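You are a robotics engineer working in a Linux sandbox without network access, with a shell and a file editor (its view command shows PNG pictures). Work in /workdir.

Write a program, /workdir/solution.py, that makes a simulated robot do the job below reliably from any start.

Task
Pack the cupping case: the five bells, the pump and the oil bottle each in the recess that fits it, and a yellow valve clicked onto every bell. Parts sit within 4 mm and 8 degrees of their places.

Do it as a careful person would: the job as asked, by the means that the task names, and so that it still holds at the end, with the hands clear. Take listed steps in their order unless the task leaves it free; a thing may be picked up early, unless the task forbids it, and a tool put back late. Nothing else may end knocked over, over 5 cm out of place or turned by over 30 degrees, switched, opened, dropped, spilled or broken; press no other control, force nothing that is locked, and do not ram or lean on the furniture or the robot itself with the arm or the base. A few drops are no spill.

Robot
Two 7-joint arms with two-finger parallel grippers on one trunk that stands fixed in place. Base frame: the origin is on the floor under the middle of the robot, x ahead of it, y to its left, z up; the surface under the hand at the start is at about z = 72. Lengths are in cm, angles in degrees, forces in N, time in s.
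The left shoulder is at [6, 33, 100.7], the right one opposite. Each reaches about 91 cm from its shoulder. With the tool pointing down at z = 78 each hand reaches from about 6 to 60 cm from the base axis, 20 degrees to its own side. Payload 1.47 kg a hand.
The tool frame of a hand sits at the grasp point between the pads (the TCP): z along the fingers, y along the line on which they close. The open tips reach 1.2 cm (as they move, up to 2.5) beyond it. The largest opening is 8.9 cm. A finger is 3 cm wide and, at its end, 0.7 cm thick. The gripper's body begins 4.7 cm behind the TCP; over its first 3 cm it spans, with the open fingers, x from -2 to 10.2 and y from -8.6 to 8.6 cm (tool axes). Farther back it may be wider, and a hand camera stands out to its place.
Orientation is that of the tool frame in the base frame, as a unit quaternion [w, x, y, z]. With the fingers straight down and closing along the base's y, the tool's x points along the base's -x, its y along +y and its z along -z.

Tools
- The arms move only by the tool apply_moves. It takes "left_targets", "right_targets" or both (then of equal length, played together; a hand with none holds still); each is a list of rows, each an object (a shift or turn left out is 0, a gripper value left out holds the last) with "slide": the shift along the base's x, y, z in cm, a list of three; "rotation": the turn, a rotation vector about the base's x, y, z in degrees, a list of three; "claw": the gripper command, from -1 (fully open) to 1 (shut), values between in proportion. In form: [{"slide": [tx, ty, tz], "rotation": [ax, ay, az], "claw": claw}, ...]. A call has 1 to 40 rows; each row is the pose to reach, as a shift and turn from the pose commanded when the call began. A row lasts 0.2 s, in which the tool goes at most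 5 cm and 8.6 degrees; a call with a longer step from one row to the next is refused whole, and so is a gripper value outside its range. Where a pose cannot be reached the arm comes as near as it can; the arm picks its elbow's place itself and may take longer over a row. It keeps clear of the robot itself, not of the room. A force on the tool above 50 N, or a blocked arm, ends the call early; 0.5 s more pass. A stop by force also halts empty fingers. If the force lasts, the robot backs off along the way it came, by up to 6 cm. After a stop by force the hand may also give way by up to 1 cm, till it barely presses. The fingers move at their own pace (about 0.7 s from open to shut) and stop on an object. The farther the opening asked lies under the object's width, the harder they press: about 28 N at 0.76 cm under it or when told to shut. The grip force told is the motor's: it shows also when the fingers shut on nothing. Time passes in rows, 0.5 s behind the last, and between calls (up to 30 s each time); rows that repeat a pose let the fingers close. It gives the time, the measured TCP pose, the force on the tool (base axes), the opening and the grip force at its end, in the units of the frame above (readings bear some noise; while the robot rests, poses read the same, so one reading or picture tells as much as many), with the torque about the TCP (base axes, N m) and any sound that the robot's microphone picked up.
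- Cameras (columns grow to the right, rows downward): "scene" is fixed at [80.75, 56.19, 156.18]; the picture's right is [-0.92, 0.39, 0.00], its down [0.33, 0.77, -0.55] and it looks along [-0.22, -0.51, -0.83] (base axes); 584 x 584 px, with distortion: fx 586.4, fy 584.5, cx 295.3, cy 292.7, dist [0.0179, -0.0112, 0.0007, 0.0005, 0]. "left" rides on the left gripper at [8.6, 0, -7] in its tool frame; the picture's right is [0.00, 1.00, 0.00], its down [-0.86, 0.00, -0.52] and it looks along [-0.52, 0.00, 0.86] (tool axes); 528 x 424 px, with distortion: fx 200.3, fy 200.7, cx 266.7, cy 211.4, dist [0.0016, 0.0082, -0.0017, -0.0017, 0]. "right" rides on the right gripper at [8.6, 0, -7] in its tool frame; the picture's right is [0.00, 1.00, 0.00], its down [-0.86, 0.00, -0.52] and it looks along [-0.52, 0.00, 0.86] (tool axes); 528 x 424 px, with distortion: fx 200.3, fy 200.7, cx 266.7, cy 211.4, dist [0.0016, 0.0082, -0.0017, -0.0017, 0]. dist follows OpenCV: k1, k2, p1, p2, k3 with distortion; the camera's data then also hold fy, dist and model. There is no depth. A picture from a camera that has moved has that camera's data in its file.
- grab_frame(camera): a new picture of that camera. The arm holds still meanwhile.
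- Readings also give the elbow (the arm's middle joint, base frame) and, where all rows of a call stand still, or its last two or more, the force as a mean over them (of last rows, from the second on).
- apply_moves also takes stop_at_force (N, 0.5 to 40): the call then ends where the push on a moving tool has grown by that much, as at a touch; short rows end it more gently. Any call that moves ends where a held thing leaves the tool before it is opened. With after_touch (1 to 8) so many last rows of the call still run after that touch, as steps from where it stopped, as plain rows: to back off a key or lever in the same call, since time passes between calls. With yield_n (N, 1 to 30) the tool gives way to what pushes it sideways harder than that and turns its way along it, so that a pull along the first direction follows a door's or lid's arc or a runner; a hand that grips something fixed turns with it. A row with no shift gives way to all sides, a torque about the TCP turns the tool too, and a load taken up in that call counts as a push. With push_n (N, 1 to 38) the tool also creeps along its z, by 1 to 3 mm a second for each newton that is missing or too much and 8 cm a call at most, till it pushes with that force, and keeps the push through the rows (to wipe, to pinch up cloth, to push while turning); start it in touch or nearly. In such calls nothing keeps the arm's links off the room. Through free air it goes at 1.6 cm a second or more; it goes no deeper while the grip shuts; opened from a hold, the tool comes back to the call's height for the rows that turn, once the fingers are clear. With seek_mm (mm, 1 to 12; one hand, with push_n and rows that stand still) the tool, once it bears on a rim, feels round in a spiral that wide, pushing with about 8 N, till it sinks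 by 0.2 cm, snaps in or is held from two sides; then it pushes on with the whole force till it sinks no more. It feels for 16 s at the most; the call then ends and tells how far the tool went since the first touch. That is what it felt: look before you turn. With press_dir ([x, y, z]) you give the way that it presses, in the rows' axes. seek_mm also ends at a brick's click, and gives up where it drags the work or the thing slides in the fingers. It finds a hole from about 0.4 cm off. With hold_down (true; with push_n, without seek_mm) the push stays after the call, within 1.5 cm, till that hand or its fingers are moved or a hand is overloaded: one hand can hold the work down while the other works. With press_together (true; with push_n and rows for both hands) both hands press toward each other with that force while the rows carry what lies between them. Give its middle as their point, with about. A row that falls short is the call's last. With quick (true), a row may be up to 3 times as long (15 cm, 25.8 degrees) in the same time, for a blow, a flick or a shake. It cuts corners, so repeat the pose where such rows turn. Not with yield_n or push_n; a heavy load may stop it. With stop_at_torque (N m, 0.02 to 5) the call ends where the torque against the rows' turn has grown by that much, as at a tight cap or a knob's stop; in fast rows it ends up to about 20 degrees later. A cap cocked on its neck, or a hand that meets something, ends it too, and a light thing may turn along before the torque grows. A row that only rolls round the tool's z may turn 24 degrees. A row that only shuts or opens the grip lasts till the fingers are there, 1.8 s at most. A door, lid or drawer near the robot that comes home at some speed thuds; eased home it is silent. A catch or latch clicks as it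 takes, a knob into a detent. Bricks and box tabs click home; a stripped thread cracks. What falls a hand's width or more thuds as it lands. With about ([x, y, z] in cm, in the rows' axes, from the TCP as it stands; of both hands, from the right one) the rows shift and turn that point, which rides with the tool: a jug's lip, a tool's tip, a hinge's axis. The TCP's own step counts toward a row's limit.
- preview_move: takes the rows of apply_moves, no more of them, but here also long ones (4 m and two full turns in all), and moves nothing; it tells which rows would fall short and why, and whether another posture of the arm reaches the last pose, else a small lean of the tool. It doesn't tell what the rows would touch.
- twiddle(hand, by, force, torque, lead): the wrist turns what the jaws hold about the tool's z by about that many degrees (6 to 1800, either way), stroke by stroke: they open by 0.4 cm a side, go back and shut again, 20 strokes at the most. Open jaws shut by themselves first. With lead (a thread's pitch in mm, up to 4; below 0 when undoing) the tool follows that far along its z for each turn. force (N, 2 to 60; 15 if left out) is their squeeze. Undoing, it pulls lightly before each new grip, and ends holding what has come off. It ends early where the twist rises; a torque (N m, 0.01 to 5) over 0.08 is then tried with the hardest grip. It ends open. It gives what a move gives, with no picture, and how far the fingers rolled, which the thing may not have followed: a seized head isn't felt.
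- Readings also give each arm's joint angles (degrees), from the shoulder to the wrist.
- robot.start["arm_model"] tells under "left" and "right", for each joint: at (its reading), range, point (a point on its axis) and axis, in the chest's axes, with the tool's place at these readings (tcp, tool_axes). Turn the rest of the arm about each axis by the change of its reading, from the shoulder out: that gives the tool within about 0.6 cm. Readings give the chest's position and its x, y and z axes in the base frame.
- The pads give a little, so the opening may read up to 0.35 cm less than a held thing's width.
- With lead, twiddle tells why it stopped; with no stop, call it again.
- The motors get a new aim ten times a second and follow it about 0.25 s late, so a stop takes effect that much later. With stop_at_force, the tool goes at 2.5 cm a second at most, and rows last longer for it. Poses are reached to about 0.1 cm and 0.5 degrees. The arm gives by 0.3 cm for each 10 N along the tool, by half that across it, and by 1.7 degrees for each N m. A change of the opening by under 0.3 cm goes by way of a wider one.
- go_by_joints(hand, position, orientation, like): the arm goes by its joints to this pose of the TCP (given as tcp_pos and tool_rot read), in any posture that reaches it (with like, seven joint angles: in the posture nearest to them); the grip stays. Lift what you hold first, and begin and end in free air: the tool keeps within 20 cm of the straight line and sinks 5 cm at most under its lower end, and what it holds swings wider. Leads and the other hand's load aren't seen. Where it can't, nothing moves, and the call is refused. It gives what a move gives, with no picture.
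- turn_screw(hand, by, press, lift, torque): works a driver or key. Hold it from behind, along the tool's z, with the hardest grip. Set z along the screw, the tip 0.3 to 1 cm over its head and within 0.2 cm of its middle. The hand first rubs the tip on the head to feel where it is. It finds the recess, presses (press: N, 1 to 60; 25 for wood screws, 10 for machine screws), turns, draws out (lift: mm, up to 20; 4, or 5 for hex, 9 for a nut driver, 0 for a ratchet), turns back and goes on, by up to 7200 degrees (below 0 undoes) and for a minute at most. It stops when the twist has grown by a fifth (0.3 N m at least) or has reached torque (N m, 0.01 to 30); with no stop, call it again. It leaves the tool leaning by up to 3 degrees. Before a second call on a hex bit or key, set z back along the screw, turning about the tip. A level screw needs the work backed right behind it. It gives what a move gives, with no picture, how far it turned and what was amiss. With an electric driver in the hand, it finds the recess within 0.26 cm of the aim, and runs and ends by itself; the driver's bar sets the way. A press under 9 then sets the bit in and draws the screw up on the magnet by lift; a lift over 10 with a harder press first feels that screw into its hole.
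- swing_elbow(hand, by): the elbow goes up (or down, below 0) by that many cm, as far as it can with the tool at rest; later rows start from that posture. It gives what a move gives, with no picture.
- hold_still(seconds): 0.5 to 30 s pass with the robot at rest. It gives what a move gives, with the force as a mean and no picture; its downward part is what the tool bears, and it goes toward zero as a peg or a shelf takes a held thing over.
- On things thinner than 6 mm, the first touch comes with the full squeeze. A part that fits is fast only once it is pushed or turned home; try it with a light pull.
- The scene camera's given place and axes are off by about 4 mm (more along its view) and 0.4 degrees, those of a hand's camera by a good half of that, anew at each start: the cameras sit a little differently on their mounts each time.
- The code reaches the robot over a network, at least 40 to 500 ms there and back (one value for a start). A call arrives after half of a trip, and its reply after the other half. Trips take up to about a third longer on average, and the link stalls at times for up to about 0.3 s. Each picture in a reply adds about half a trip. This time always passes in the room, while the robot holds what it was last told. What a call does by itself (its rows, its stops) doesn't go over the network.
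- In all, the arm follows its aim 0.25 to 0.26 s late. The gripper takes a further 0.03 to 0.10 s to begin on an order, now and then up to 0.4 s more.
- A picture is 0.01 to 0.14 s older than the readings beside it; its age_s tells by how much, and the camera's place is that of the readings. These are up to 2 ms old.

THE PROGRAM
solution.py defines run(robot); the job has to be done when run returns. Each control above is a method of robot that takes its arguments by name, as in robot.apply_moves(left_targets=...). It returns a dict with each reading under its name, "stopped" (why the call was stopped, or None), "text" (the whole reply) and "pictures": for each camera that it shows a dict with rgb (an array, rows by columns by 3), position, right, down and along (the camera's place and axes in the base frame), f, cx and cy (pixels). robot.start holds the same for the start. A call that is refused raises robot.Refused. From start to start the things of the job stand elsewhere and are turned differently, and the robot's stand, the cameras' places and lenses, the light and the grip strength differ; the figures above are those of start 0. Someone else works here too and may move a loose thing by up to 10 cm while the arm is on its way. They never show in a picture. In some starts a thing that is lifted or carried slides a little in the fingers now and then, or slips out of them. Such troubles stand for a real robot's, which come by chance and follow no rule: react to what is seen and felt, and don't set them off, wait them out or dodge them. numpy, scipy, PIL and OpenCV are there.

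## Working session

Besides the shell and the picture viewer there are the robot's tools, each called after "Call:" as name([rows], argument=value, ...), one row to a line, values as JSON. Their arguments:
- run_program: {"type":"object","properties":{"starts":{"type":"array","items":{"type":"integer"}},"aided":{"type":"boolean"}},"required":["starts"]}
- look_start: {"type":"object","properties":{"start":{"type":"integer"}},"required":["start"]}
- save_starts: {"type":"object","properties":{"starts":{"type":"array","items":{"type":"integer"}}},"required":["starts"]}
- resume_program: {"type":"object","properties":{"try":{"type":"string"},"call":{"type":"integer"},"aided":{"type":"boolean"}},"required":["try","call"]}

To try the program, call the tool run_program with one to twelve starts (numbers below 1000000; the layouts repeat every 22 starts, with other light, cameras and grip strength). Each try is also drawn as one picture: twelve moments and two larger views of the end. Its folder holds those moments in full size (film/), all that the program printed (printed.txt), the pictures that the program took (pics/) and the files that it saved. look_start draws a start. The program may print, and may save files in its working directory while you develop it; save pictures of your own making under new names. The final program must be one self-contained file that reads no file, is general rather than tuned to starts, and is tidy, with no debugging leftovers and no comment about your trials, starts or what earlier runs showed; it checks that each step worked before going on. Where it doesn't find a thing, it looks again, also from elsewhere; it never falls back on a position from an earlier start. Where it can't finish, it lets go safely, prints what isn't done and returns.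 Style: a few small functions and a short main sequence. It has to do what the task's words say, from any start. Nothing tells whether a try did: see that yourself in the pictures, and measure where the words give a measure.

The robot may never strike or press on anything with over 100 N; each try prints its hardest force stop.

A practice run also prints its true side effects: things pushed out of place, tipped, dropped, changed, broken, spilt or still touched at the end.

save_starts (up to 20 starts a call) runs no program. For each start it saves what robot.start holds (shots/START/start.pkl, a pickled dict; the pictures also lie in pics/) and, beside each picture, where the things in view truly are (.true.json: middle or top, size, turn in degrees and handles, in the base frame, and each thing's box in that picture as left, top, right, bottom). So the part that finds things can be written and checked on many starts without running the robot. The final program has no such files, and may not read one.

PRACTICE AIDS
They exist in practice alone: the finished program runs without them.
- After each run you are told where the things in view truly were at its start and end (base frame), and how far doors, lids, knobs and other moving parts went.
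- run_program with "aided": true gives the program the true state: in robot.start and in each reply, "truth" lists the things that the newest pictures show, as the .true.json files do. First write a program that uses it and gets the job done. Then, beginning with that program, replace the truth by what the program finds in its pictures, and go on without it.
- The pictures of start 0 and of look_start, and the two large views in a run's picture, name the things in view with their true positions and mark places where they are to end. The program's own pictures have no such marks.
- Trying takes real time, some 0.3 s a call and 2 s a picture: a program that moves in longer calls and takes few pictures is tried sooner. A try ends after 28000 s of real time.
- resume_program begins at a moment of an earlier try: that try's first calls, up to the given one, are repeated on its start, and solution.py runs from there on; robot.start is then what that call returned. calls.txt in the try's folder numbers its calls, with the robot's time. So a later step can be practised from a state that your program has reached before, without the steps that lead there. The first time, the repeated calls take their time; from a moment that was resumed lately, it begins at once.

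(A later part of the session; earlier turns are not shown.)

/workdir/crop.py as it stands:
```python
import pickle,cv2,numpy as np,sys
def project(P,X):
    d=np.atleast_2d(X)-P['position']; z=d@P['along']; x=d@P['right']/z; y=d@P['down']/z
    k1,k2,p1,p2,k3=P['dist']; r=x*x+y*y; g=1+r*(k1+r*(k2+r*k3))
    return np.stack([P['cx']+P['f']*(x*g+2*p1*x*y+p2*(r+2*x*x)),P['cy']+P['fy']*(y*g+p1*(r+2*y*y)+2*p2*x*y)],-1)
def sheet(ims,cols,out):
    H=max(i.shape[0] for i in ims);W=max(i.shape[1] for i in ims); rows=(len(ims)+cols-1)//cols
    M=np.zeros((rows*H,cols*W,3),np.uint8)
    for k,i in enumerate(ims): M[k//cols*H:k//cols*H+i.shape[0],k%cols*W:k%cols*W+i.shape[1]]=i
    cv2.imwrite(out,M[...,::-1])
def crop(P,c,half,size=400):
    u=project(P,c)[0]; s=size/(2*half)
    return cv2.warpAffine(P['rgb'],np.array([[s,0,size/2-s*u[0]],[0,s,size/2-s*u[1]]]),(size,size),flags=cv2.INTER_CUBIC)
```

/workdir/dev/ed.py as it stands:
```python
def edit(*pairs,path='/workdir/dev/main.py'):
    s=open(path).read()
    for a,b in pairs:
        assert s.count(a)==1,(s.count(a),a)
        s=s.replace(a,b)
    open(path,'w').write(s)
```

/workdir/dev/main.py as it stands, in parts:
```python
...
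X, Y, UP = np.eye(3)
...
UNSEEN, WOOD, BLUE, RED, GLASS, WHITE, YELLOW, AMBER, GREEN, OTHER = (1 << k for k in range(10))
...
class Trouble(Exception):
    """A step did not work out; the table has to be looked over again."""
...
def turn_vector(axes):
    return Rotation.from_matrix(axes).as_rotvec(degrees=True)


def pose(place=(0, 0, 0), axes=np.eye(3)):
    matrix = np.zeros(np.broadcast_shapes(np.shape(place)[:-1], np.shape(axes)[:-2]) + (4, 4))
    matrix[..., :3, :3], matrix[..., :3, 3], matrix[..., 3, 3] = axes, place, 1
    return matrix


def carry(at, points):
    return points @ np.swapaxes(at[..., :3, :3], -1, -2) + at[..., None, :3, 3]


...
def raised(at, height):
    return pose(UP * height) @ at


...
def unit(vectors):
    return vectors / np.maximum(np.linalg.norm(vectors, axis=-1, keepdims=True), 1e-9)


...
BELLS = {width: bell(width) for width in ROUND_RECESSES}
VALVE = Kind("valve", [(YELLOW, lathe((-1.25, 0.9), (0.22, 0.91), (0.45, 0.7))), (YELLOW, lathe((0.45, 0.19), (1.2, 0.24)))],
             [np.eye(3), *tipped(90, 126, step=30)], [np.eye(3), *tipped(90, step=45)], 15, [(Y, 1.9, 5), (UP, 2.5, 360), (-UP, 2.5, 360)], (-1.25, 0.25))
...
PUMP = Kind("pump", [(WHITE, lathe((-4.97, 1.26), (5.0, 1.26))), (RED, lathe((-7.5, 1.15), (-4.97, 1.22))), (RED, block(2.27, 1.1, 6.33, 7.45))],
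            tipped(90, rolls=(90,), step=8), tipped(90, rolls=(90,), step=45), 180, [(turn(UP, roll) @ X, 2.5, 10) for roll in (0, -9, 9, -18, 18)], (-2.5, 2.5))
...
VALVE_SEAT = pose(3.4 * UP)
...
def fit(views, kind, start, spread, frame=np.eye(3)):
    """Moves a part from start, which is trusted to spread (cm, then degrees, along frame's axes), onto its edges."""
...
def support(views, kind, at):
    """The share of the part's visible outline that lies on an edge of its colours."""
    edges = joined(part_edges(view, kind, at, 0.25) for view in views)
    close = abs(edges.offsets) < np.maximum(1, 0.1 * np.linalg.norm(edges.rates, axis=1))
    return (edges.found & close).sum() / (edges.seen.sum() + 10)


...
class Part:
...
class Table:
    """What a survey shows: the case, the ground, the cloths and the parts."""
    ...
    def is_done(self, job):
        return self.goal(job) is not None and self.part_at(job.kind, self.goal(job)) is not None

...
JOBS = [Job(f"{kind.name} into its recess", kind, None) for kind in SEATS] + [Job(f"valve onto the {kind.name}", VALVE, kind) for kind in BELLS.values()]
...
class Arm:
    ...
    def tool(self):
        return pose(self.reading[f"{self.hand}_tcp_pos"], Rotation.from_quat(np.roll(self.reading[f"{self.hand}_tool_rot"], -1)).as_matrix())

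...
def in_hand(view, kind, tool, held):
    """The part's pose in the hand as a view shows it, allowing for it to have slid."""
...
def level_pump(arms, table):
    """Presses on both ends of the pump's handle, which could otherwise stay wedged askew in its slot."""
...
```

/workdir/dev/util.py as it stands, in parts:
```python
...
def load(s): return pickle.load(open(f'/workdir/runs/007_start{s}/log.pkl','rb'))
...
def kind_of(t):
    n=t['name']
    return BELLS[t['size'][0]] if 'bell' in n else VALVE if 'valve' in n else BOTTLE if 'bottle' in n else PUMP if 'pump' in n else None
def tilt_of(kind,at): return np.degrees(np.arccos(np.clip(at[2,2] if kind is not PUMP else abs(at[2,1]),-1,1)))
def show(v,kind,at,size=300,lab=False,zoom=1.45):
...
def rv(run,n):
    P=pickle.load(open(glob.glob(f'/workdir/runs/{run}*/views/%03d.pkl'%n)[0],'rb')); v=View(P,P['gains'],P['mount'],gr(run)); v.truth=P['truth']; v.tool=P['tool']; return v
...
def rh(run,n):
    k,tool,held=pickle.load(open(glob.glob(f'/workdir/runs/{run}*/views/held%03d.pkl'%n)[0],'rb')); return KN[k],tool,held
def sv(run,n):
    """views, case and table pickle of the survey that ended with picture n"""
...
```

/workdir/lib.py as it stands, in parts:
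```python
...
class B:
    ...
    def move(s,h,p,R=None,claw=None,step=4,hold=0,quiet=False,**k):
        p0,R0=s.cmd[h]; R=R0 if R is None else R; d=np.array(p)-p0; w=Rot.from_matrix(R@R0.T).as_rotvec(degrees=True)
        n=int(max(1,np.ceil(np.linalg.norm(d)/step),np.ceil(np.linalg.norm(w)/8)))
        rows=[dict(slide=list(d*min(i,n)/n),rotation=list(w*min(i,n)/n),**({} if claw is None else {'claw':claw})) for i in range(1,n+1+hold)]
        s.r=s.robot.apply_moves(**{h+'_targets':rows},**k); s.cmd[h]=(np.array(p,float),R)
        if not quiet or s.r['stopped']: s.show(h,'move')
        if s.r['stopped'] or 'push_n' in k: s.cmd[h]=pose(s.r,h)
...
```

View /workdir/v/m1.png

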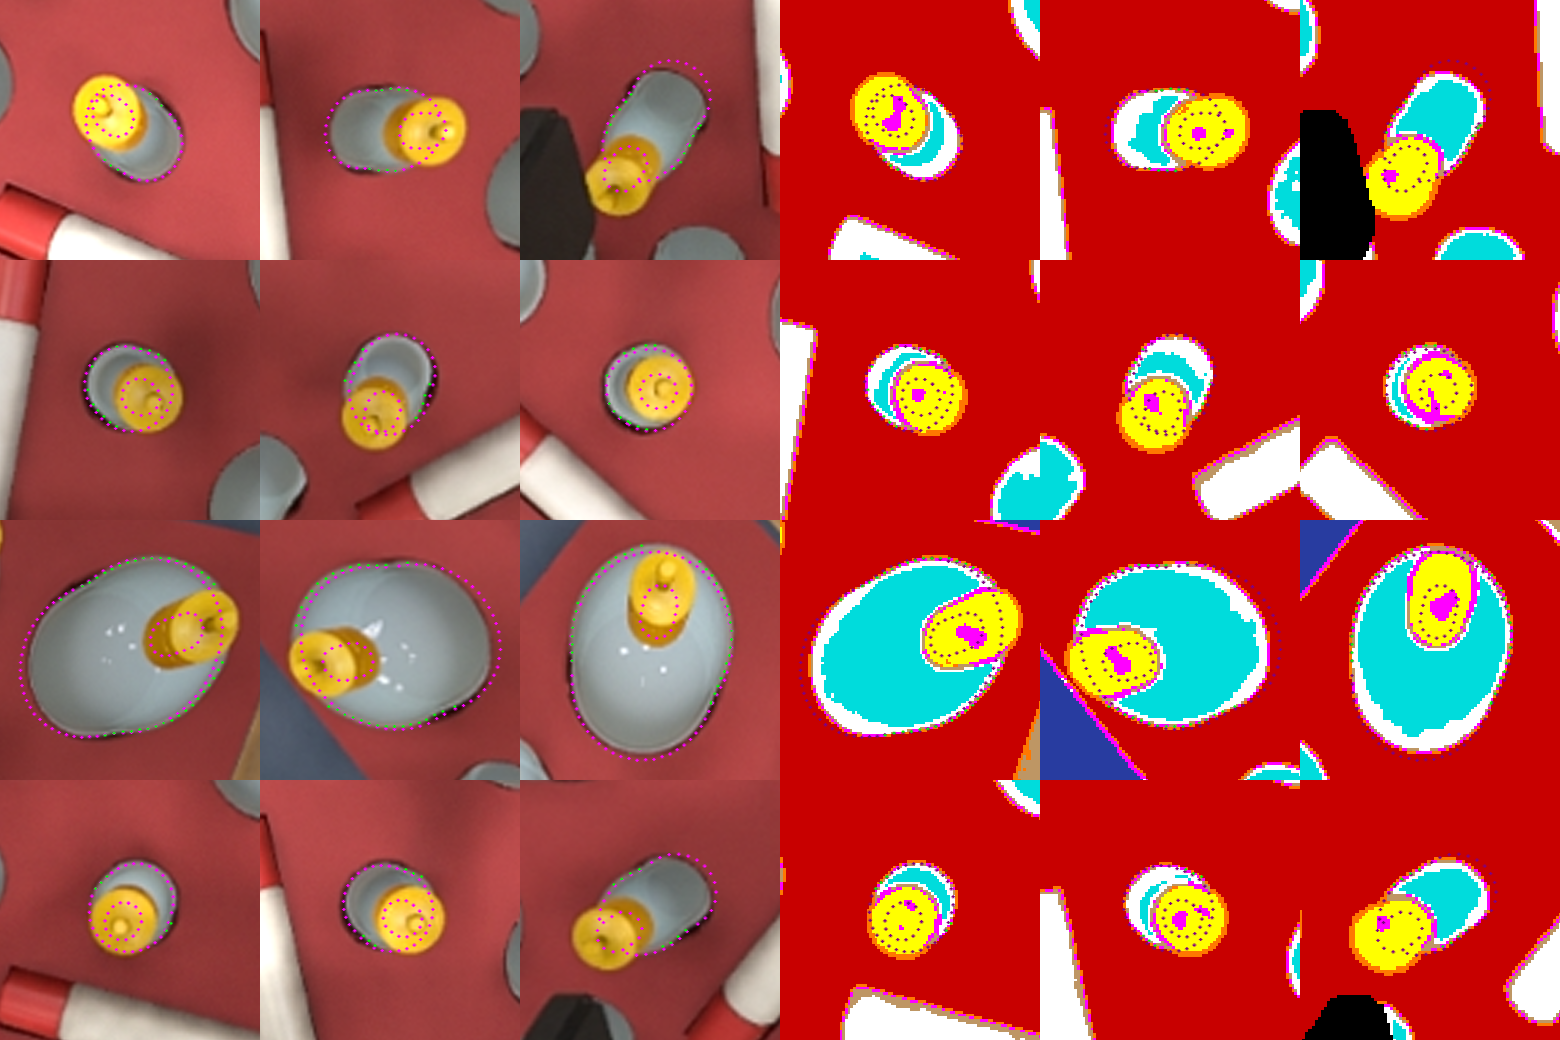

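```bash
cd /workdir/dev; cat > /tmp/e.py <<'E'
from ed import edit
edit(('''VALVE_SEAT = pose(3.4 * UP)
''','''VALVE_SEAT = pose(3.4 * UP)
CAPPED = {kind: SimpleNamespace(pieces=kind.pieces[:2] + [(colours, carry(VALVE_SEAT, rings)) for colours, rings in VALVE.pieces]) for kind in BELLS.values()}
'''),
('''from functools import cache
''','''from functools import cache
from types import SimpleNamespace
'''),
('''def seated(views, kind, goal):
    return Part(kind, fit(views, kind, goal, [0.2, 0.2, 0.3 if kind is VALVE and len(views) > 1 else 0.03, 1, 1, 2]), views)
''','''def seated(views, kind, goal):
    """A part fitted close to its goal; a bell may have its valve on."""
    spread = [0.2, 0.2, 0.3 if kind is VALVE and len(views) > 1 else 0.03, 1, 1, 2]
    shapes = [kind, CAPPED[kind]] if kind in CAPPED else [kind]
    part = max((Part(shape, fit(views, shape, goal, spread), views) for shape in shapes), key=lambda part: part.score)
    part.kind = kind
    return part
'''))
E
PYTHONPATH=. python /tmp/e.py
cat > t2.py <<'E'
from util import *
for run,n in (('010_start0',63),('010_start3',104),('010_start4',95),('010_start1',69)):
    V,case=sv(run,n); t=time.time(); T=Table(V,case)
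    print(run,n,'%.0fs'%(time.time()-t),[j.name for j in JOBS if not T.is_done(j)])
    print('   ',[(p.kind.name[:5],round(p.at[2,3],2),round(p.score,2)) for p in T.parts])
E
python t2.py; grep -h "in hand valve" ../runs/010*/log.txt | sed 's/valve \[[^]]*\]//g' | cut -c1-260
```

```text
010_start0 63 20s []
    [('5.8 c', 77.31, 0.92), ('valve', 80.63, 0.9), ('valve', 80.67, 0.9), ('valve', 80.76, 0.89), ('3.7 c', 77.29, 0.87), ('valve', 80.74, 0.87), ('5.1 c', 77.3, 0.85), ('3.0 c', 77.3, 0.83), ('valve', 80.74, 0.8), ('4.4 c', 77.3, 0.8), ('pump', 75.34, 0.79), ('oil b', 77.3, 0.66)]
010_start3 104 19s []
    [('5.8 c', 77.31, 0.91), ('valve', 80.81, 0.9), ('5.1 c', 77.3, 0.86), ('valve', 80.71, 0.85), ('4.4 c', 77.29, 0.85), ('3.7 c', 77.3, 0.84), ('valve', 80.77, 0.81), ('pump', 75.34, 0.8), ('valve', 80.65, 0.79), ('valve', 80.69, 0.76), ('3.0 c', 77.3, 0.72), ('oil b', 77.35, 0.7)]
010_start4 95 20s []
    [('valve', 80.8, 0.9), ('valve', 80.69, 0.9), ('5.1 c', 77.31, 0.89), ('3.7 c', 77.3, 0.89), ('valve', 80.71, 0.88), ('valve', 80.8, 0.86), ('5.8 c', 77.3, 0.85), ('valve', 80.74, 0.85), ('4.4 c', 77.32, 0.84), ('3.0 c', 77.3, 0.8), ('pump', 75.34, 0.75), ('oil b', 77.3, 0.66)]
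010_start1 69 19s ['valve onto the 4.4 cm bell', 'valve onto the 3.7 cm bell', 'valve onto the 3.0 cm bell']
    [('5.8 c', 77.3, 0.94), ('valve', 80.72, 0.92), ('3.7 c', 77.29, 0.92), ('4.4 c', 77.3, 0.9), ('valve', 80.72, 0.88), ('3.0 c', 77.29, 0.87), ('5.1 c', 77.31, 0.86), ('oil b', 77.3, 0.75), ('pump', 75.34, 0.74), ('valve', 72.9, 0.73), ('valve', 74.15, 0.56), ('valve', 74.15, 0.53)]
  in hand  t0 ERR [-0.06  0.05 -0.06] true t1 y109.0 moved [-0.03  0.   -0.02] [-0.03 -0.08 -0.01] s0.54 | expected  t0 ERR [-0.03  0.04 -0.08] true t1 y109.0 s0.52
  in hand  t0 ERR [-0.16  0.05 -0.06] true t1 y76.0 moved [-0.06  0.   -0.06] [ 0.   -0.16  0.01] s0.67 | expected  t0 ERR [-0.08  0.03 -0.08] true t1 y76.0 s0.41
  in hand  t0 ERR [-0.11 -0.11 -0.11] true t0 y101.0 moved [-0.05  0.   -0.07] [0.01 0.04 0.01] s0.67 | expected  t0 ERR [-0.04 -0.07 -0.12] true t0 y101.0 s0.39
  in hand  t1 ERR [-0.07  0.01  0.06] true t1 y63.0 moved [-0.02  0.   -0.  ] [ 0.01 -0.17  0.  ] s0.62 | expected  t0 ERR [-0.05  0.    0.06] true t1 y63.0 s0.62
  in hand  t1 ERR [-0.13  0.08 -0.03] true t0 y-92.0 moved [-0.05  0.01 -0.04] [-0.08 -0.11  0.  ] s0.66 | expected  t1 ERR [-0.08  0.08 -0.07] true t0 y-92.0 s0.61
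  in hand  t0 ERR [-0.02 -0.01 -0.  ] true t2 y-35.0 moved [0. 0. 0.] [-0.01  0.02 -0.  ] s0.56 | expected  t0 ERR [-0.02 -0.01  0.  ] true t2 y-35.0 s0.56
  in hand  t1 ERR [-0.02 -0.    0.05] true t0 y41.0 moved [ 0.01 -0.    0.  ] [0.   0.05 0.  ] s0.61 | expected  t1 ERR [-0.03 -0.    0.05] true t0 y41.0 s0.59
  in hand  t0 ERR [-0.14 -0.   -0.12] true t1 y122.0 moved [ 0.01 -0.    0.01] [ 0.03 -0.    0.01] s0.54 | expected  t0 ERR [-0.15  0.   -0.11] true t1 y122.0 s0.54
  in hand  t0 ERR [-0.05  0.05 -0.17] true t1 y99.0 moved [-0.05  0.   -0.05] [-0.01 -0.17 -0.  ] s0.58 | expected  t0 ERR [ 0.01  0.04 -0.2 ] true t1 y99.0 s0.38
  in hand  t1 ERR [-0.    0.05 -0.04] true t0 y-117.0 moved [0.01 0.   0.01] [ 0.07  0.03 -0.04] s0.48 | expected  t1 ERR [ 0.    0.06 -0.02] true t0 y-117.0 s0.41
  in hand  t0 ERR [-0.    0.01  0.04] true t0 y96.0 moved [-0.01  0.01 -0.01] [-0.04 -0.11 -0.01] s0.60 | expected  t0 ERR [0.02 0.01 0.03] true t0 y96.0 s0.63
  in hand  t1 ERR [ 0.03 -0.02 -0.02] true t0 y72.0 moved [-0.03  0.   -0.02] [-0.02 -0.19 -0.01] s0.41 | expected  t1 ERR [ 0.06 -0.04 -0.03] true t0 y72.0 s0.36
  in hand  t1 ERR [-0.05  0.03 -0.05] true t1 y39.0 moved [0.02 0.   0.01] [-0.04  0.18 -0.01] s0.45 | expected  t1 ERR [-0.07  0.03 -0.04] true t1 y39.0 s0.48
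  in hand  t93 ERR [ 0.06 -0.22 -0.1 ] true t90 y-180.0 moved [-0.22  0.    0.03] [-0.   -2.79  0.03] s0.59 | expected  t90 ERR [ 0.05 -0.01 -0.03] true t90 y-180.0 s0.18
  in hand  t0 ERR [ 0.04 -0.03  0.05] true t5 y21.0 moved [0.02 0.   0.03] [ 0.06  0.01 -0.03] s0.31 | expected  t0 ERR [ 0.04 -0.03  0.08] true t5 y21.0 s0.25
  in hand  t89 ERR [-0.01 -0.03 -0.32] true t90 y3.0 moved [-0.26  0.01  0.03] [-0.06  0.58  0.03] s0.61 | expected  t90 ERR [-0.02  0.05 -0.07] true t90 y3.0 s0.13
  in hand  t1 ERR [ 0.02  0.01 -0.02] true t2 y90.0 moved [-0.01  0.   -0.01] [ 0.01  0.04 -0.01] s0.35 | expected  t1 ERR [ 0.02  0.01 -0.03] true t2 y90.0 s0.39
  in hand  t1 ERR [-0.06  0.05  0.03] true t0 y62.0 moved [-0.02  0.   -0.01] [-0.05 -0.19 -0.01] s0.46 | expected  t0 ERR [-0.03  0.04  0.02] true t0 y62.0 s0.43
  in hand  t0 ERR [-0.17 -0.02 -0.04] true t0 y-51.0 moved [-0.07 -0.   -0.07] [ 0.02 -0.18  0.01] s0.59 | expected  t0 ERR [-0.1   0.02 -0.09] true t0 y-51.0 s0.41
  in hand  t0 ERR [-0.14  0.03  0.01] true t0 y19.0 moved [-0.03  0.   -0.03] [ 0.01 -0.01 -0.  ] s0.62 | expected  t0 ERR [-0.11  0.03 -0.02] true t0 y19.0 s0.62
  in hand  t0 ERR [ 0.   -0.03  0.09] true t10 y162.0 moved [-0.02  0.01 -0.02] [-0.16  0.02 -0.03] s0.63 | expected  t0 ERR [ 0.03 -0.04  0.08] true t10 y162.0 s0.61
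  in hand  t93 ERR [-0.05  0.14 -0.57] true t91 y179.0 moved [-0.44 -0.01  0.31] [ 0.03 -2.35 -0.02] s0.68 | expected  t90 ERR [-0.04  0.09 -0.03] true t91 y179.0 s0.44
  in hand  t0 ERR [ 0.06 -0.19  0.03] true t2 y-34.0 moved [0.05 0.   0.05] [ 0.04 -0.   -0.03] s0.42 | expected  t0 ERR [ 0.06 -0.21  0.1 ] true t2 y-34.0 s0.29
```

```bash
cd /workdir/dev; cat > t2.py <<'E'
from util import *
ims=[];lab=[]
for f in sorted(glob.glob('/workdir/runs/010*/views/held*.pkl')):
    run=f.split('/')[3]; n=int(f[-7:-4]); k,tool,held=rh(run,n)
    if k is not VALVE: continue
    v=rv(run,n); at=tool@held; s=support([v],k,at)
    if s<.3 or tilt_of(k,at)>45:
        print(run,n,round(s,2),held[:3,3],held[:3,2],M.turn_vector(tool[:3,:3]))
        ims+=[show(v,k,at,310,zoom=2)]; lab+=[show(v,k,at,310,True,zoom=2)]
sheet(ims+lab,len(ims),'/workdir/v/m1.png')
E
python t2.py
```

```text
010_start3 45 0.18 [0.16 0.   2.22] [0.98 0.   0.18] [-122.51 -121.82  -10.93]
010_start3 49 0.25 [-1.09  0.    1.79] [-0.5  -0.   -0.87] [139.04  80.76 -37.3 ]
010_start3 52 0.13 [-1.05  0.    2.33] [0.42 0.   0.91] [-87.09 -87.09 -55.53]
010_start4 66 0.44 [-0.53  0.    2.74] [ 0.5  -0.    0.87] [-90.74 -91.04 -52.34]
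010_start4 69 0.29 [-0.98  0.    1.87] [-0.5  -0.   -0.87] [110.71 110.06 -29.74]
```

View /workdir/v/m1.png

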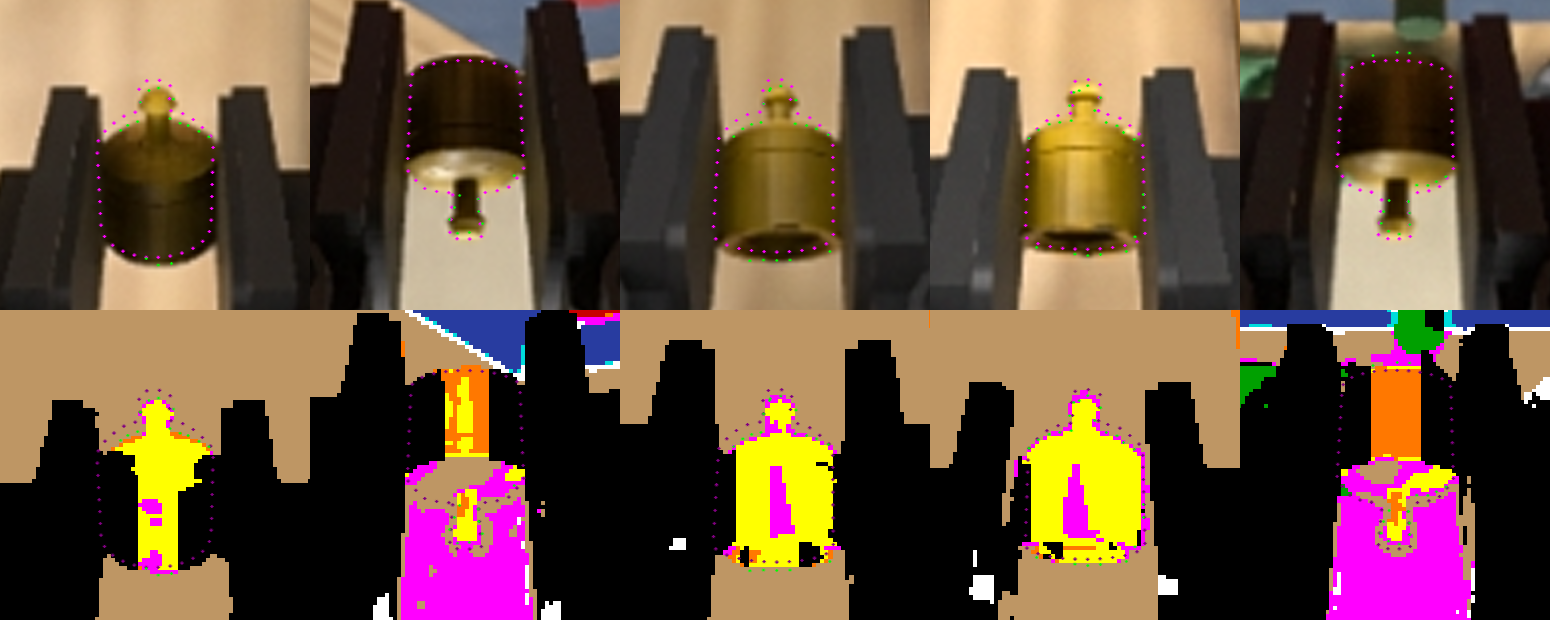

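```bash
cd /workdir/dev; cat > t2.py <<'E'
from util import *
for f in sorted(glob.glob('/workdir/runs/0[01][09]*/views/held*.pkl')):
    run=f.split('/')[3]; n=int(f[-7:-4]); k,tool,held=rh(run,n)
    P=pickle.load(open(f.replace('held',''),'rb')); at=tool@held
    c=[t for t in P['truth'] or [] if 'centre' in t and kind_of(t) is k]
    if not c: print(run,n,k.name,'no truth'); continue
    t=min(c,key=lambda t:np.linalg.norm(at[:3,3]-t['centre'])); e=t['centre']-at[:3,3]
    if np.linalg.norm(e)>.2 or abs(t['tilt']-tilt_of(k,at))>3:
        print(run,n,k.name,'true-exp base',e,'tool',e@tool[:3,:3],'gravity in tool',-tool[2,:3],'tilt',round(tilt_of(k,at)),t['tilt'],'held',held[:3,3],held[:3,2])
E
python t2.py; grep -n -B12 -A6 "did not get through" ../runs/010_start1/log.txt | cut -c1-250
```

```text
009_start0 18 5.1 cm bell true-exp base [-0.17 -0.   -1.07] tool [-0.61  0.04  0.89] gravity in tool [-0.43  0.    0.9 ] tilt 1 5 held [-0.74  0.    0.84] [ 0.42  0.   -0.91]
009_start0 43 pump true-exp base [0.02 0.13 0.03] tool [ 0.13  0.02 -0.03] gravity in tool [-0.   -0.01  1.  ] tilt 1 11 held [0.05 0.   2.07] [-1.   -0.    0.01]
010_start1 49 oil bottle true-exp base [ 0.06  0.09 -0.34] tool [ 0.09 -0.06  0.34] gravity in tool [ 0.5  -0.    0.86] tilt 0 2 held [-0.64  0.    2.02] [-0.51  0.01 -0.86]
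010_start1 74 valve true-exp base [-0.01 -0.04  0.2 ] tool [ 0.06  0.04 -0.2 ] gravity in tool [-0.26 -0.    0.97] tilt 0 1 held [-0.66  0.    1.73] [ 0.26  0.   -0.97]
010_start3 49 valve true-exp base [-0.04  0.03 -0.08] tool [ 0.05 -0.05  0.07] gravity in tool [0.5  0.   0.87] tilt 0 5 held [-1.09  0.    1.79] [-0.5  -0.   -0.87]
010_start4 30 pump true-exp base [ 0.05 -0.12 -0.12] tool [0.09 0.03 0.15] gravity in tool [-0.17 -0.16  0.97] tilt 0 14 held [0.76 0.   2.36] [0.98 0.   0.17]
010_start4 33 pump true-exp base [ 0.03 -0.05 -0.01] tool [ 0.05 -0.03  0.01] gravity in tool [0. 0. 1.] tilt 0 4 held [0.82 0.   1.99] [ 1.  0. -0.]
010_start4 62 valve true-exp base [-0.03  0.04 -0.08] tool [-0.05 -0.02  0.07] gravity in tool [-0.18 -0.    0.98] tilt 0 10 held [0.76 0.   1.87] [ 0.18  0.   -0.98]
010_start4 69 valve true-exp base [-0.06  0.21 -0.1 ] tool [ 0.23 -0.06 -0.02] gravity in tool [ 0.5  -0.    0.87] tilt 0 2 held [-0.98  0.    1.87] [-0.5  -0.   -0.87]
106-    picture 20
107-  seen 4.4 cm bell [73.98 46.58 74.15] t91 ERR [ 0.08 -0.02 -0.05] true t91 y22.0 s0.80
108-      #83 196s l ap 1 -0.21621621621621623  -> [73.59 47.3  83.99] F [-0.3, 0.8, 0.1] w 5.39 0.1   
109-      #84 199s l ap 12 [-0.02  0.19 -4.2 ] {'stop_at_force': 5} -> [73.58 47.5  79.71] F [1.3, 0.1, 0.1] w 5.39 0.1 [-16  56 -10  65  44  66  72]  
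110-      #85 202s l ap 12 [-0.01 -0.01 -4.14] {'stop_at_force': 5} -> [73.55 47.44 75.6 ] F [0.4, 0.9, 0.2] w 5.39 0.0 [-16  60  -9  64  45  62  70]  
111-      #86 203s l ap 1 0.3018018018018017  -> [73.56 47.44 75.63] F [-0.3, 0.2, -0.1] w 4.23 27.8   
112-      #87 205s l ap 6 [0. 0. 3.]  -> [73.52 47.5  78.54] F [0.1, -0.1, 0.4] w 4.23 27.6   
113-      #88 207s l ap 5 [0.   0.   5.77]  -> [73.68 47.55 84.41] F [-0.1, 0.0, -0.4] w 3.06 0.0   
114-      #89 208s l ap 14 [ -2.95 -22.48   1.97]  -> [73.66 47.53 84.36] F [-0.1, 0.5, -0.2] w 3.06 0.1 [-15  53 -10  64  42  69  75] STOP stopped in row 1 (left hand): the held thing left the tool; the comman 
115-      #90 209s l ap 1 0.31081081081081086  -> [73.67 47.52 84.4 ] F [-0.6, -1.3, -0.1] w 3.06 0.1   
116-      #91 211s l ap 6 [0.02 0.01 6.  ]  -> [73.68 47.6  90.48] F [-0.9, 0.0, -0.3] w 3.06 0.1   
117-      #92 212s l ap 1 -1.0  -> [73.67 47.58 90.48] F [-0.6, 1.0, 0.8] w 8.89 0.1   
118:PRINT Looking again: the left hand did not get through.
119-      #93 217s l ap 23 [-33.67  -7.58   9.52]  -> [40.09 39.97 99.97] F [0.3, -0.3, -0.4] w 8.89 0.1 [ -5 -33  -7 144  -2  59 -10]  
120-      #94 219s l ap 6 [ 4.38  0.54 -7.87]  -> [44.22 40.44 92.18] F [0.1, 0.9, 0.3] w 8.89 0.1   
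121-    picture 21
122-      #96 222s l ap 11 [24.25 -0.42 -0.31]  -> [68.82 40.11 91.69] F [0.3, 1.0, -0.3] w 8.89 0.1 [ -6  18  -1 117  -4  13   6]  
123-    picture 22
124-      #98 226s l ap 12 [  5.02 -29.06  -1.05]  -> [73.63 11.02 90.84] F [0.3, -0.3, -0.2] w 8.89 0.0 [ 21  31  -4 100 -15  14  23]  
```

```bash
cd /workdir/dev; cat > /tmp/e.py <<'E'
from ed import edit
edit(('''    firm = Part(kind, fit([view], kind, tool @ held, [0.1, 0.03, 0.1, 1, 1.5, 1], tool[:3, :3]), [view])
    starts = [raised(tool @ held @ pose(), -drop) for drop in (0, 0.6, 1.2)]
    slid = [Part(kind, fit([view], kind, start, [0.6, 0.03, 0.6, 1, 12, 1], tool[:3, :3]), [view], 0.08) for start in starts]
''','''    across = unit(np.cross(tool[:3, 1], UP))
    frame = np.c_[across, tool[:3, 1], np.cross(across, tool[:3, 1])]
    firm = Part(kind, fit([view], kind, tool @ held, [0.1, 0.03, 0.1, 1, 1.5, 1], frame), [view])
    slid = [Part(kind, fit([view], kind, raised(tool @ held, -drop), [0.12, 0.03, 0.6, 1, 12, 1], frame), [view], 0.08) for drop in (0, 0.6, 1.2)]
'''))
E
PYTHONPATH=. python /tmp/e.py
cat > t8.py <<'E'
from util import *
import copy
M.print=print
res=[]
for f in sorted(glob.glob('/workdir/runs/%s*/views/held*.pkl'%sys.argv[1])):
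    run=f.split('/')[3]; n=int(f[-7:-4]); k,tool,held=rh(run,n); v=rv(run,n); at=tool@held
    c=[t for t in v.truth or [] if 'centre' in t and kind_of(t) is k]
    if not c: continue
    t=min(c,key=lambda t:np.linalg.norm(at[:3,3]-t['centre'])); out=[]
    ks=[k]
    if k is VALVE: k2=copy.copy(k); k2.pieces=[(YELLOW|AMBER,r) for _,r in k.pieces]; ks.append(k2)
    for kk in ks:
        try: r=tool@in_hand(v,kk,tool,held); out+=[r[:3,3]-t['centre'],round(tilt_of(k,r)-t['tilt']),round(support([v],kk,r),2)]
        except Trouble: out+=['TROUBLE']
    if k is VALVE or np.linalg.norm(out[0])>.13: print(run,n,k.name,at[:3,3]-t['centre'],'|',*out)
E
python t8.py '0[01][09]'
```

```text
009_start0 18 5.1 cm bell [0.17 0.   1.07] | [0.02 0.02 0.21] -1 0.87
009_start0 43 pump [-0.02 -0.13 -0.03] | [ 0.   -0.13 -0.03] -10 0.6
010_start0 18 5.1 cm bell [-0.09 -0.02  0.03] | [-0.1  -0.02  0.12] 0 0.9
010_start0 24 3.7 cm bell [-0.14  0.02 -0.06] | [-0.14  0.01  0.01] 0 0.77
010_start0 31 pump [-0.04 -0.09 -0.16] | [-0.02 -0.16 -0.11] -1 0.81
010_start0 34 oil bottle [-0.12 -0.05 -0.03] | [-0.14 -0.05 -0.02] 0 0.6
010_start0 37 valve [-0.03  0.04 -0.08] | [-0.06  0.05 -0.06] -1 0.54 [-0.06  0.05 -0.04] -1 0.64
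010_start0 40 valve [-0.08  0.03 -0.08] | [-0.16  0.05 -0.06] -1 0.67 [-0.13  0.04  0.06] 4 0.68
010_start0 44 valve [-0.04 -0.07 -0.12] | [-0.11 -0.11 -0.11] 0 0.67 [-0.13 -0.13  0.42] 1 0.57
010_start0 47 valve [-0.05  0.    0.06] | [-0.07  0.01  0.06] 0 0.62 [-0.04 -0.    0.06] -1 0.69
010_start0 50 valve [-0.08  0.08 -0.07] | [-0.13  0.08 -0.03] 1 0.66 [-0.11  0.08 -0.03] 1 0.66
010_start1 37 4.4 cm bell [-0.05 -0.12  0.05] | [-0.1  -0.18  0.03] -1 0.87
010_start1 43 3.0 cm bell [ 0.01 -0.05 -0.16] | [ 0.03 -0.06 -0.16] 0 0.76
010_start1 52 valve [-0.02 -0.01  0.  ] | [-0.02 -0.01 -0.  ] -2 0.56 [-0.02 -0.01  0.01] -2 0.63
010_start1 55 valve [-0.03 -0.    0.05] | [-0.02 -0.    0.05] 1 0.61 [-0.01 -0.01  0.06] 1 0.64
010_start1 71 valve [-0.15  0.   -0.11] | [-0.14 -0.   -0.12] -1 0.54 [-0.14  0.   -0.1 ] 0 0.61
010_start1 74 valve [ 0.01  0.04 -0.2 ] | [-0.05  0.05 -0.17] -1 0.58 [-0.02  0.04 -0.18] -1 0.58
010_start1 77 valve [ 0.    0.06 -0.02] | [-0.01  0.06 -0.06] 2 0.59 [-0.01  0.06 -0.08] 3 0.52
010_start3 36 valve [0.02 0.01 0.03] | [-0.    0.01  0.04] 0 0.6 [-0.    0.01  0.06] 0 0.67
010_start3 39 valve [ 0.06 -0.04 -0.03] | [ 0.03 -0.02 -0.02] 1 0.41 [ 0.06 -0.04 -0.02] 1 0.61
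010_start3 42 valve [-0.07  0.03 -0.04] | [-0.06  0.02 -0.05] 1 0.55 [-0.04  0.03 -0.04] 5 0.42
010_start3 45 valve [ 0.05 -0.01 -0.03] | [ 0.05 -0.05  0.16] 3 0.62 [ 0.05 -0.09  0.01] 0 0.58
010_start3 49 valve [ 0.04 -0.03  0.08] | [ 0.04 -0.03  0.05] -5 0.31 [ 0.05 -0.03  0.02] -5 0.44
010_start3 52 valve [-0.02  0.05 -0.07] | [-0.01  0.02 -0.47] 1 0.6 [-0.02  0.02 -0.47] 0 0.63
010_start3 55 valve [ 0.02  0.01 -0.03] | [ 0.02  0.01 -0.02] -1 0.35 [ 0.02  0.   -0.  ] -1 0.48
010_start4 15 5.8 cm bell [-0.17 -0.09 -0.01] | [-0.16 -0.07  0.06] 0 0.89
010_start4 30 pump [-0.05  0.12  0.12] | [-0.07  0.07  0.09] -14 0.75
010_start4 39 valve [-0.03  0.04  0.02] | [-0.06  0.05  0.03] 1 0.46 [-0.04  0.04  0.03] 0 0.57
010_start4 55 valve [-0.1   0.02 -0.09] | [-0.17 -0.02 -0.04] 0 0.59 [-0.1   0.02  0.18] 6 0.62
010_start4 59 valve [-0.11  0.03 -0.02] | [-0.14  0.03  0.01] 0 0.62 [-0.16  0.02  0.03] 0 0.48
010_start4 62 valve [ 0.03 -0.04  0.08] | [ 0.   -0.03  0.09] -10 0.63 [-0.01 -0.03  0.09] -4 0.68
010_start4 66 valve [-0.04  0.09 -0.03] | [-0.04  0.02 -0.06] -1 0.58 [-0.05  0.02 -0.06] -1 0.58
010_start4 69 valve [ 0.06 -0.21  0.1 ] | [ 0.06 -0.19  0.03] -2 0.42 [ 0.06 -0.19  0.03] -2 0.52
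```

```bash
cd /workdir/dev; cat > t2.py <<'E'
from util import *
ims=[];lab=[]
for run,n in (('010_start3',52),('010_start0',44),('010_start4',55),('010_start3',55),('010_start3',39)):
    k,tool,held=rh(run,n); v=rv(run,n); at=fit([v],k,tool@held,[0.1,0.03,0.1,1,1.5,1],tool[:3,:3]); print(support([v],k,at),(at-tool@held)[:3,3])
    ims+=[show(v,k,at,310,zoom=1.4)]; lab+=[show(v,k,at,310,True,zoom=1.4)]
sheet(ims+lab,len(ims),'/workdir/v/m1.png')
E
python t2.py
```

```text
0.4482758620689655 [ 0.   -0.09 -0.03]
0.6666666666666666 [-0.07 -0.05  0.01]
0.5862068965517241 [-0.08 -0.04  0.05]
0.3548387096774194 [-0.   -0.    0.01]
0.4074074074074074 [-0.03  0.02  0.01]
```

View /workdir/v/m1.png

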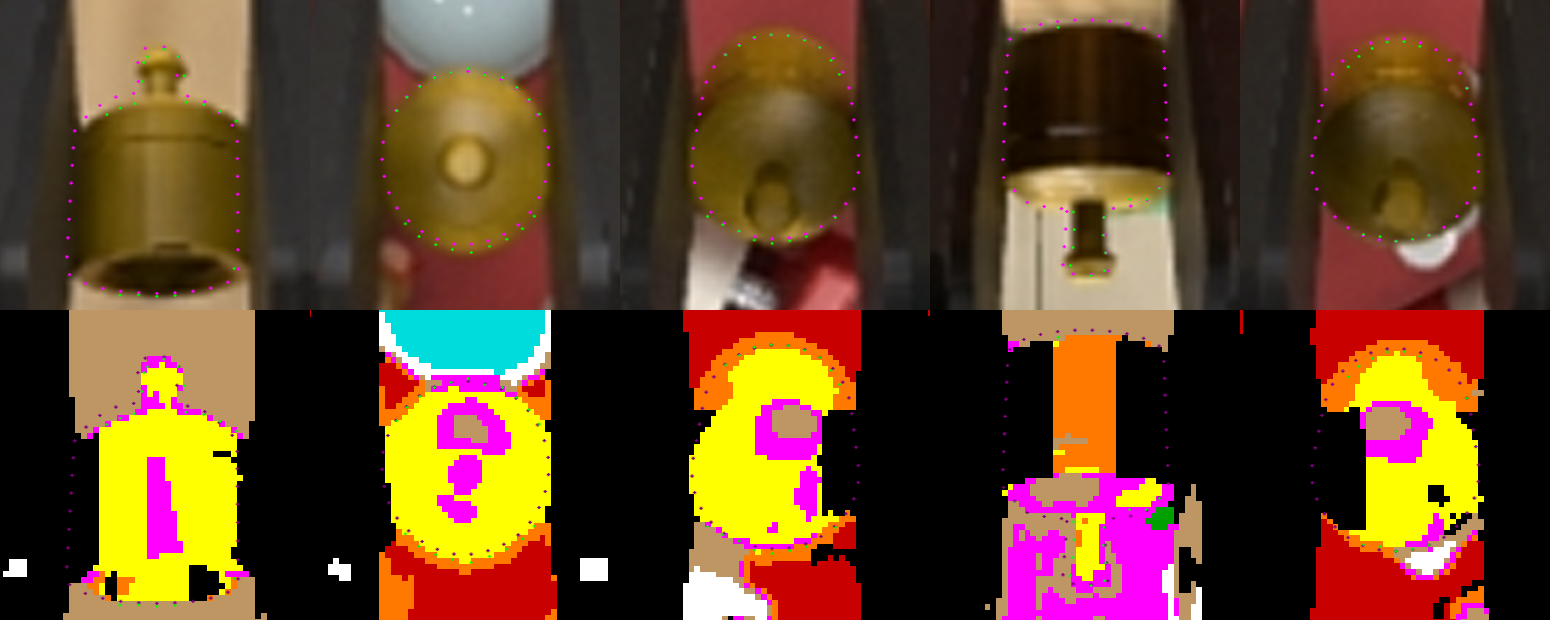

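```bash
cd /workdir/dev; cat > /tmp/e.py <<'E'
from ed import edit
edit(('''    slid = [Part(kind, fit([view], kind, raised(tool @ held, -drop), [0.12, 0.03, 0.6, 1, 12, 1], frame), [view], 0.08) for drop in (0, 0.6, 1.2)]
    best = max([firm] + slid, key=lambda part: part.score)
    if best.score < 0.25:
''','''    slid = [fit([view], kind, raised(tool @ held, -drop), [0.12, 0.03, 0.6, 1, 12, 1], frame) for drop in (0, 0.6, 1.2)]
    best = max([firm] + [Part(kind, at, [view], 0.2 if kind is VALVE else 0.08) for at in slid], key=lambda part: part.score)
    if best.score < 0.22:
'''),
('''raise Trouble(f"the {self.hand} hand did not get through")''','''raise Trouble(self.reading["stopped"] or f"the {self.hand} hand fell short")'''),
('''            if move.job:
                return level_pump(arms, table) if job.kind is PUMP else None
''','''            if move.job:
                if job.kind is PUMP:
                    level_pump(arms, table)
                return
'''),
('ROUNDS = 5','ROUNDS = 7'))
E
PYTHONPATH=. python /tmp/e.py; python t8.py '010' | grep valve | cut -d'|' -f1,2 | cut -c1-95; tail -2 /tmp/mem.txt; df -h /workdir | tail -1
```

```text
010_start0 37 valve [-0.03  0.04 -0.08] | [-0.06  0.05 -0.06] -1 0.54 [-0.06  0.05 -0.04] -1 0.
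010_start0 40 valve [-0.08  0.03 -0.08] | [-0.16  0.05 -0.06] -1 0.67 [-0.13  0.04  0.06] 4 0.6
010_start0 44 valve [-0.04 -0.07 -0.12] | [-0.11 -0.11 -0.11] 0 0.67 [-0.13 -0.13  0.42] 1 0.57
010_start0 47 valve [-0.05  0.    0.06] | [-0.07  0.01  0.06] 0 0.62 [-0.04 -0.    0.06] -1 0.6
010_start0 50 valve [-0.08  0.08 -0.07] | [-0.13  0.08 -0.03] 1 0.66 [-0.11  0.08 -0.03] 1 0.66
010_start1 52 valve [-0.02 -0.01  0.  ] | [-0.02 -0.01 -0.  ] -2 0.56 [-0.02 -0.01  0.01] -2 0.
010_start1 55 valve [-0.03 -0.    0.05] | [-0.02 -0.    0.05] 1 0.61 [-0.01 -0.01  0.06] 1 0.64
010_start1 71 valve [-0.15  0.   -0.11] | [-0.14 -0.   -0.12] -1 0.54 [-0.14  0.   -0.1 ] 0 0.6
010_start1 74 valve [ 0.01  0.04 -0.2 ] | [-0.05  0.05 -0.17] -1 0.58 [-0.02  0.04 -0.18] -1 0.
010_start1 77 valve [ 0.    0.06 -0.02] | [-0.    0.05 -0.04] 1 0.48 [-0.01  0.06 -0.08] 3 0.52
010_start3 36 valve [0.02 0.01 0.03] | [-0.    0.01  0.04] 0 0.6 [-0.    0.01  0.06] 0 0.67
010_start3 39 valve [ 0.06 -0.04 -0.03] | [ 0.03 -0.02 -0.02] 1 0.41 [ 0.06 -0.04 -0.02] 1 0.61
010_start3 42 valve [-0.07  0.03 -0.04] | [-0.05  0.03 -0.05] 0 0.45 [-0.04  0.03 -0.04] 5 0.42
010_start3 45 valve [ 0.05 -0.01 -0.03] | [ 0.05 -0.09  0.01] 0 0.46 [ 0.05 -0.09  0.01] 0 0.58
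010_start3 49 valve [ 0.04 -0.03  0.08] | [ 0.04 -0.03  0.05] -5 0.31 [ 0.05 -0.03  0.02] -5 0.
010_start3 52 valve [-0.02  0.05 -0.07] | [-0.01 -0.04 -0.11] 0 0.45 [-0.02  0.02 -0.47] 0 0.63
010_start3 55 valve [ 0.02  0.01 -0.03] | [ 0.02  0.01 -0.02] -1 0.35 [ 0.02  0.   -0.  ] -1 0.
010_start4 39 valve [-0.03  0.04  0.02] | [-0.06  0.05  0.03] 1 0.46 [-0.04  0.04  0.03] 0 0.57
010_start4 55 valve [-0.1   0.02 -0.09] | [-0.17 -0.02 -0.04] 0 0.59 [-0.1   0.02  0.18] 6 0.62
010_start4 59 valve [-0.11  0.03 -0.02] | [-0.14  0.03  0.01] 0 0.62 [-0.16  0.02  0.03] 0 0.48
010_start4 62 valve [ 0.03 -0.04  0.08] | [ 0.   -0.03  0.09] -10 0.63 [-0.01 -0.03  0.09] -4 0
010_start4 66 valve [-0.04  0.09 -0.03] | [-0.04  0.02 -0.06] -1 0.58 [-0.05  0.02 -0.06] -1 0.
010_start4 69 valve [ 0.06 -0.21  0.1 ] | [ 0.06 -0.19  0.03] -2 0.42 [ 0.06 -0.19  0.03] -2 0.
378
348
/dev/vda        252G  2.6G   79G   4% /
```

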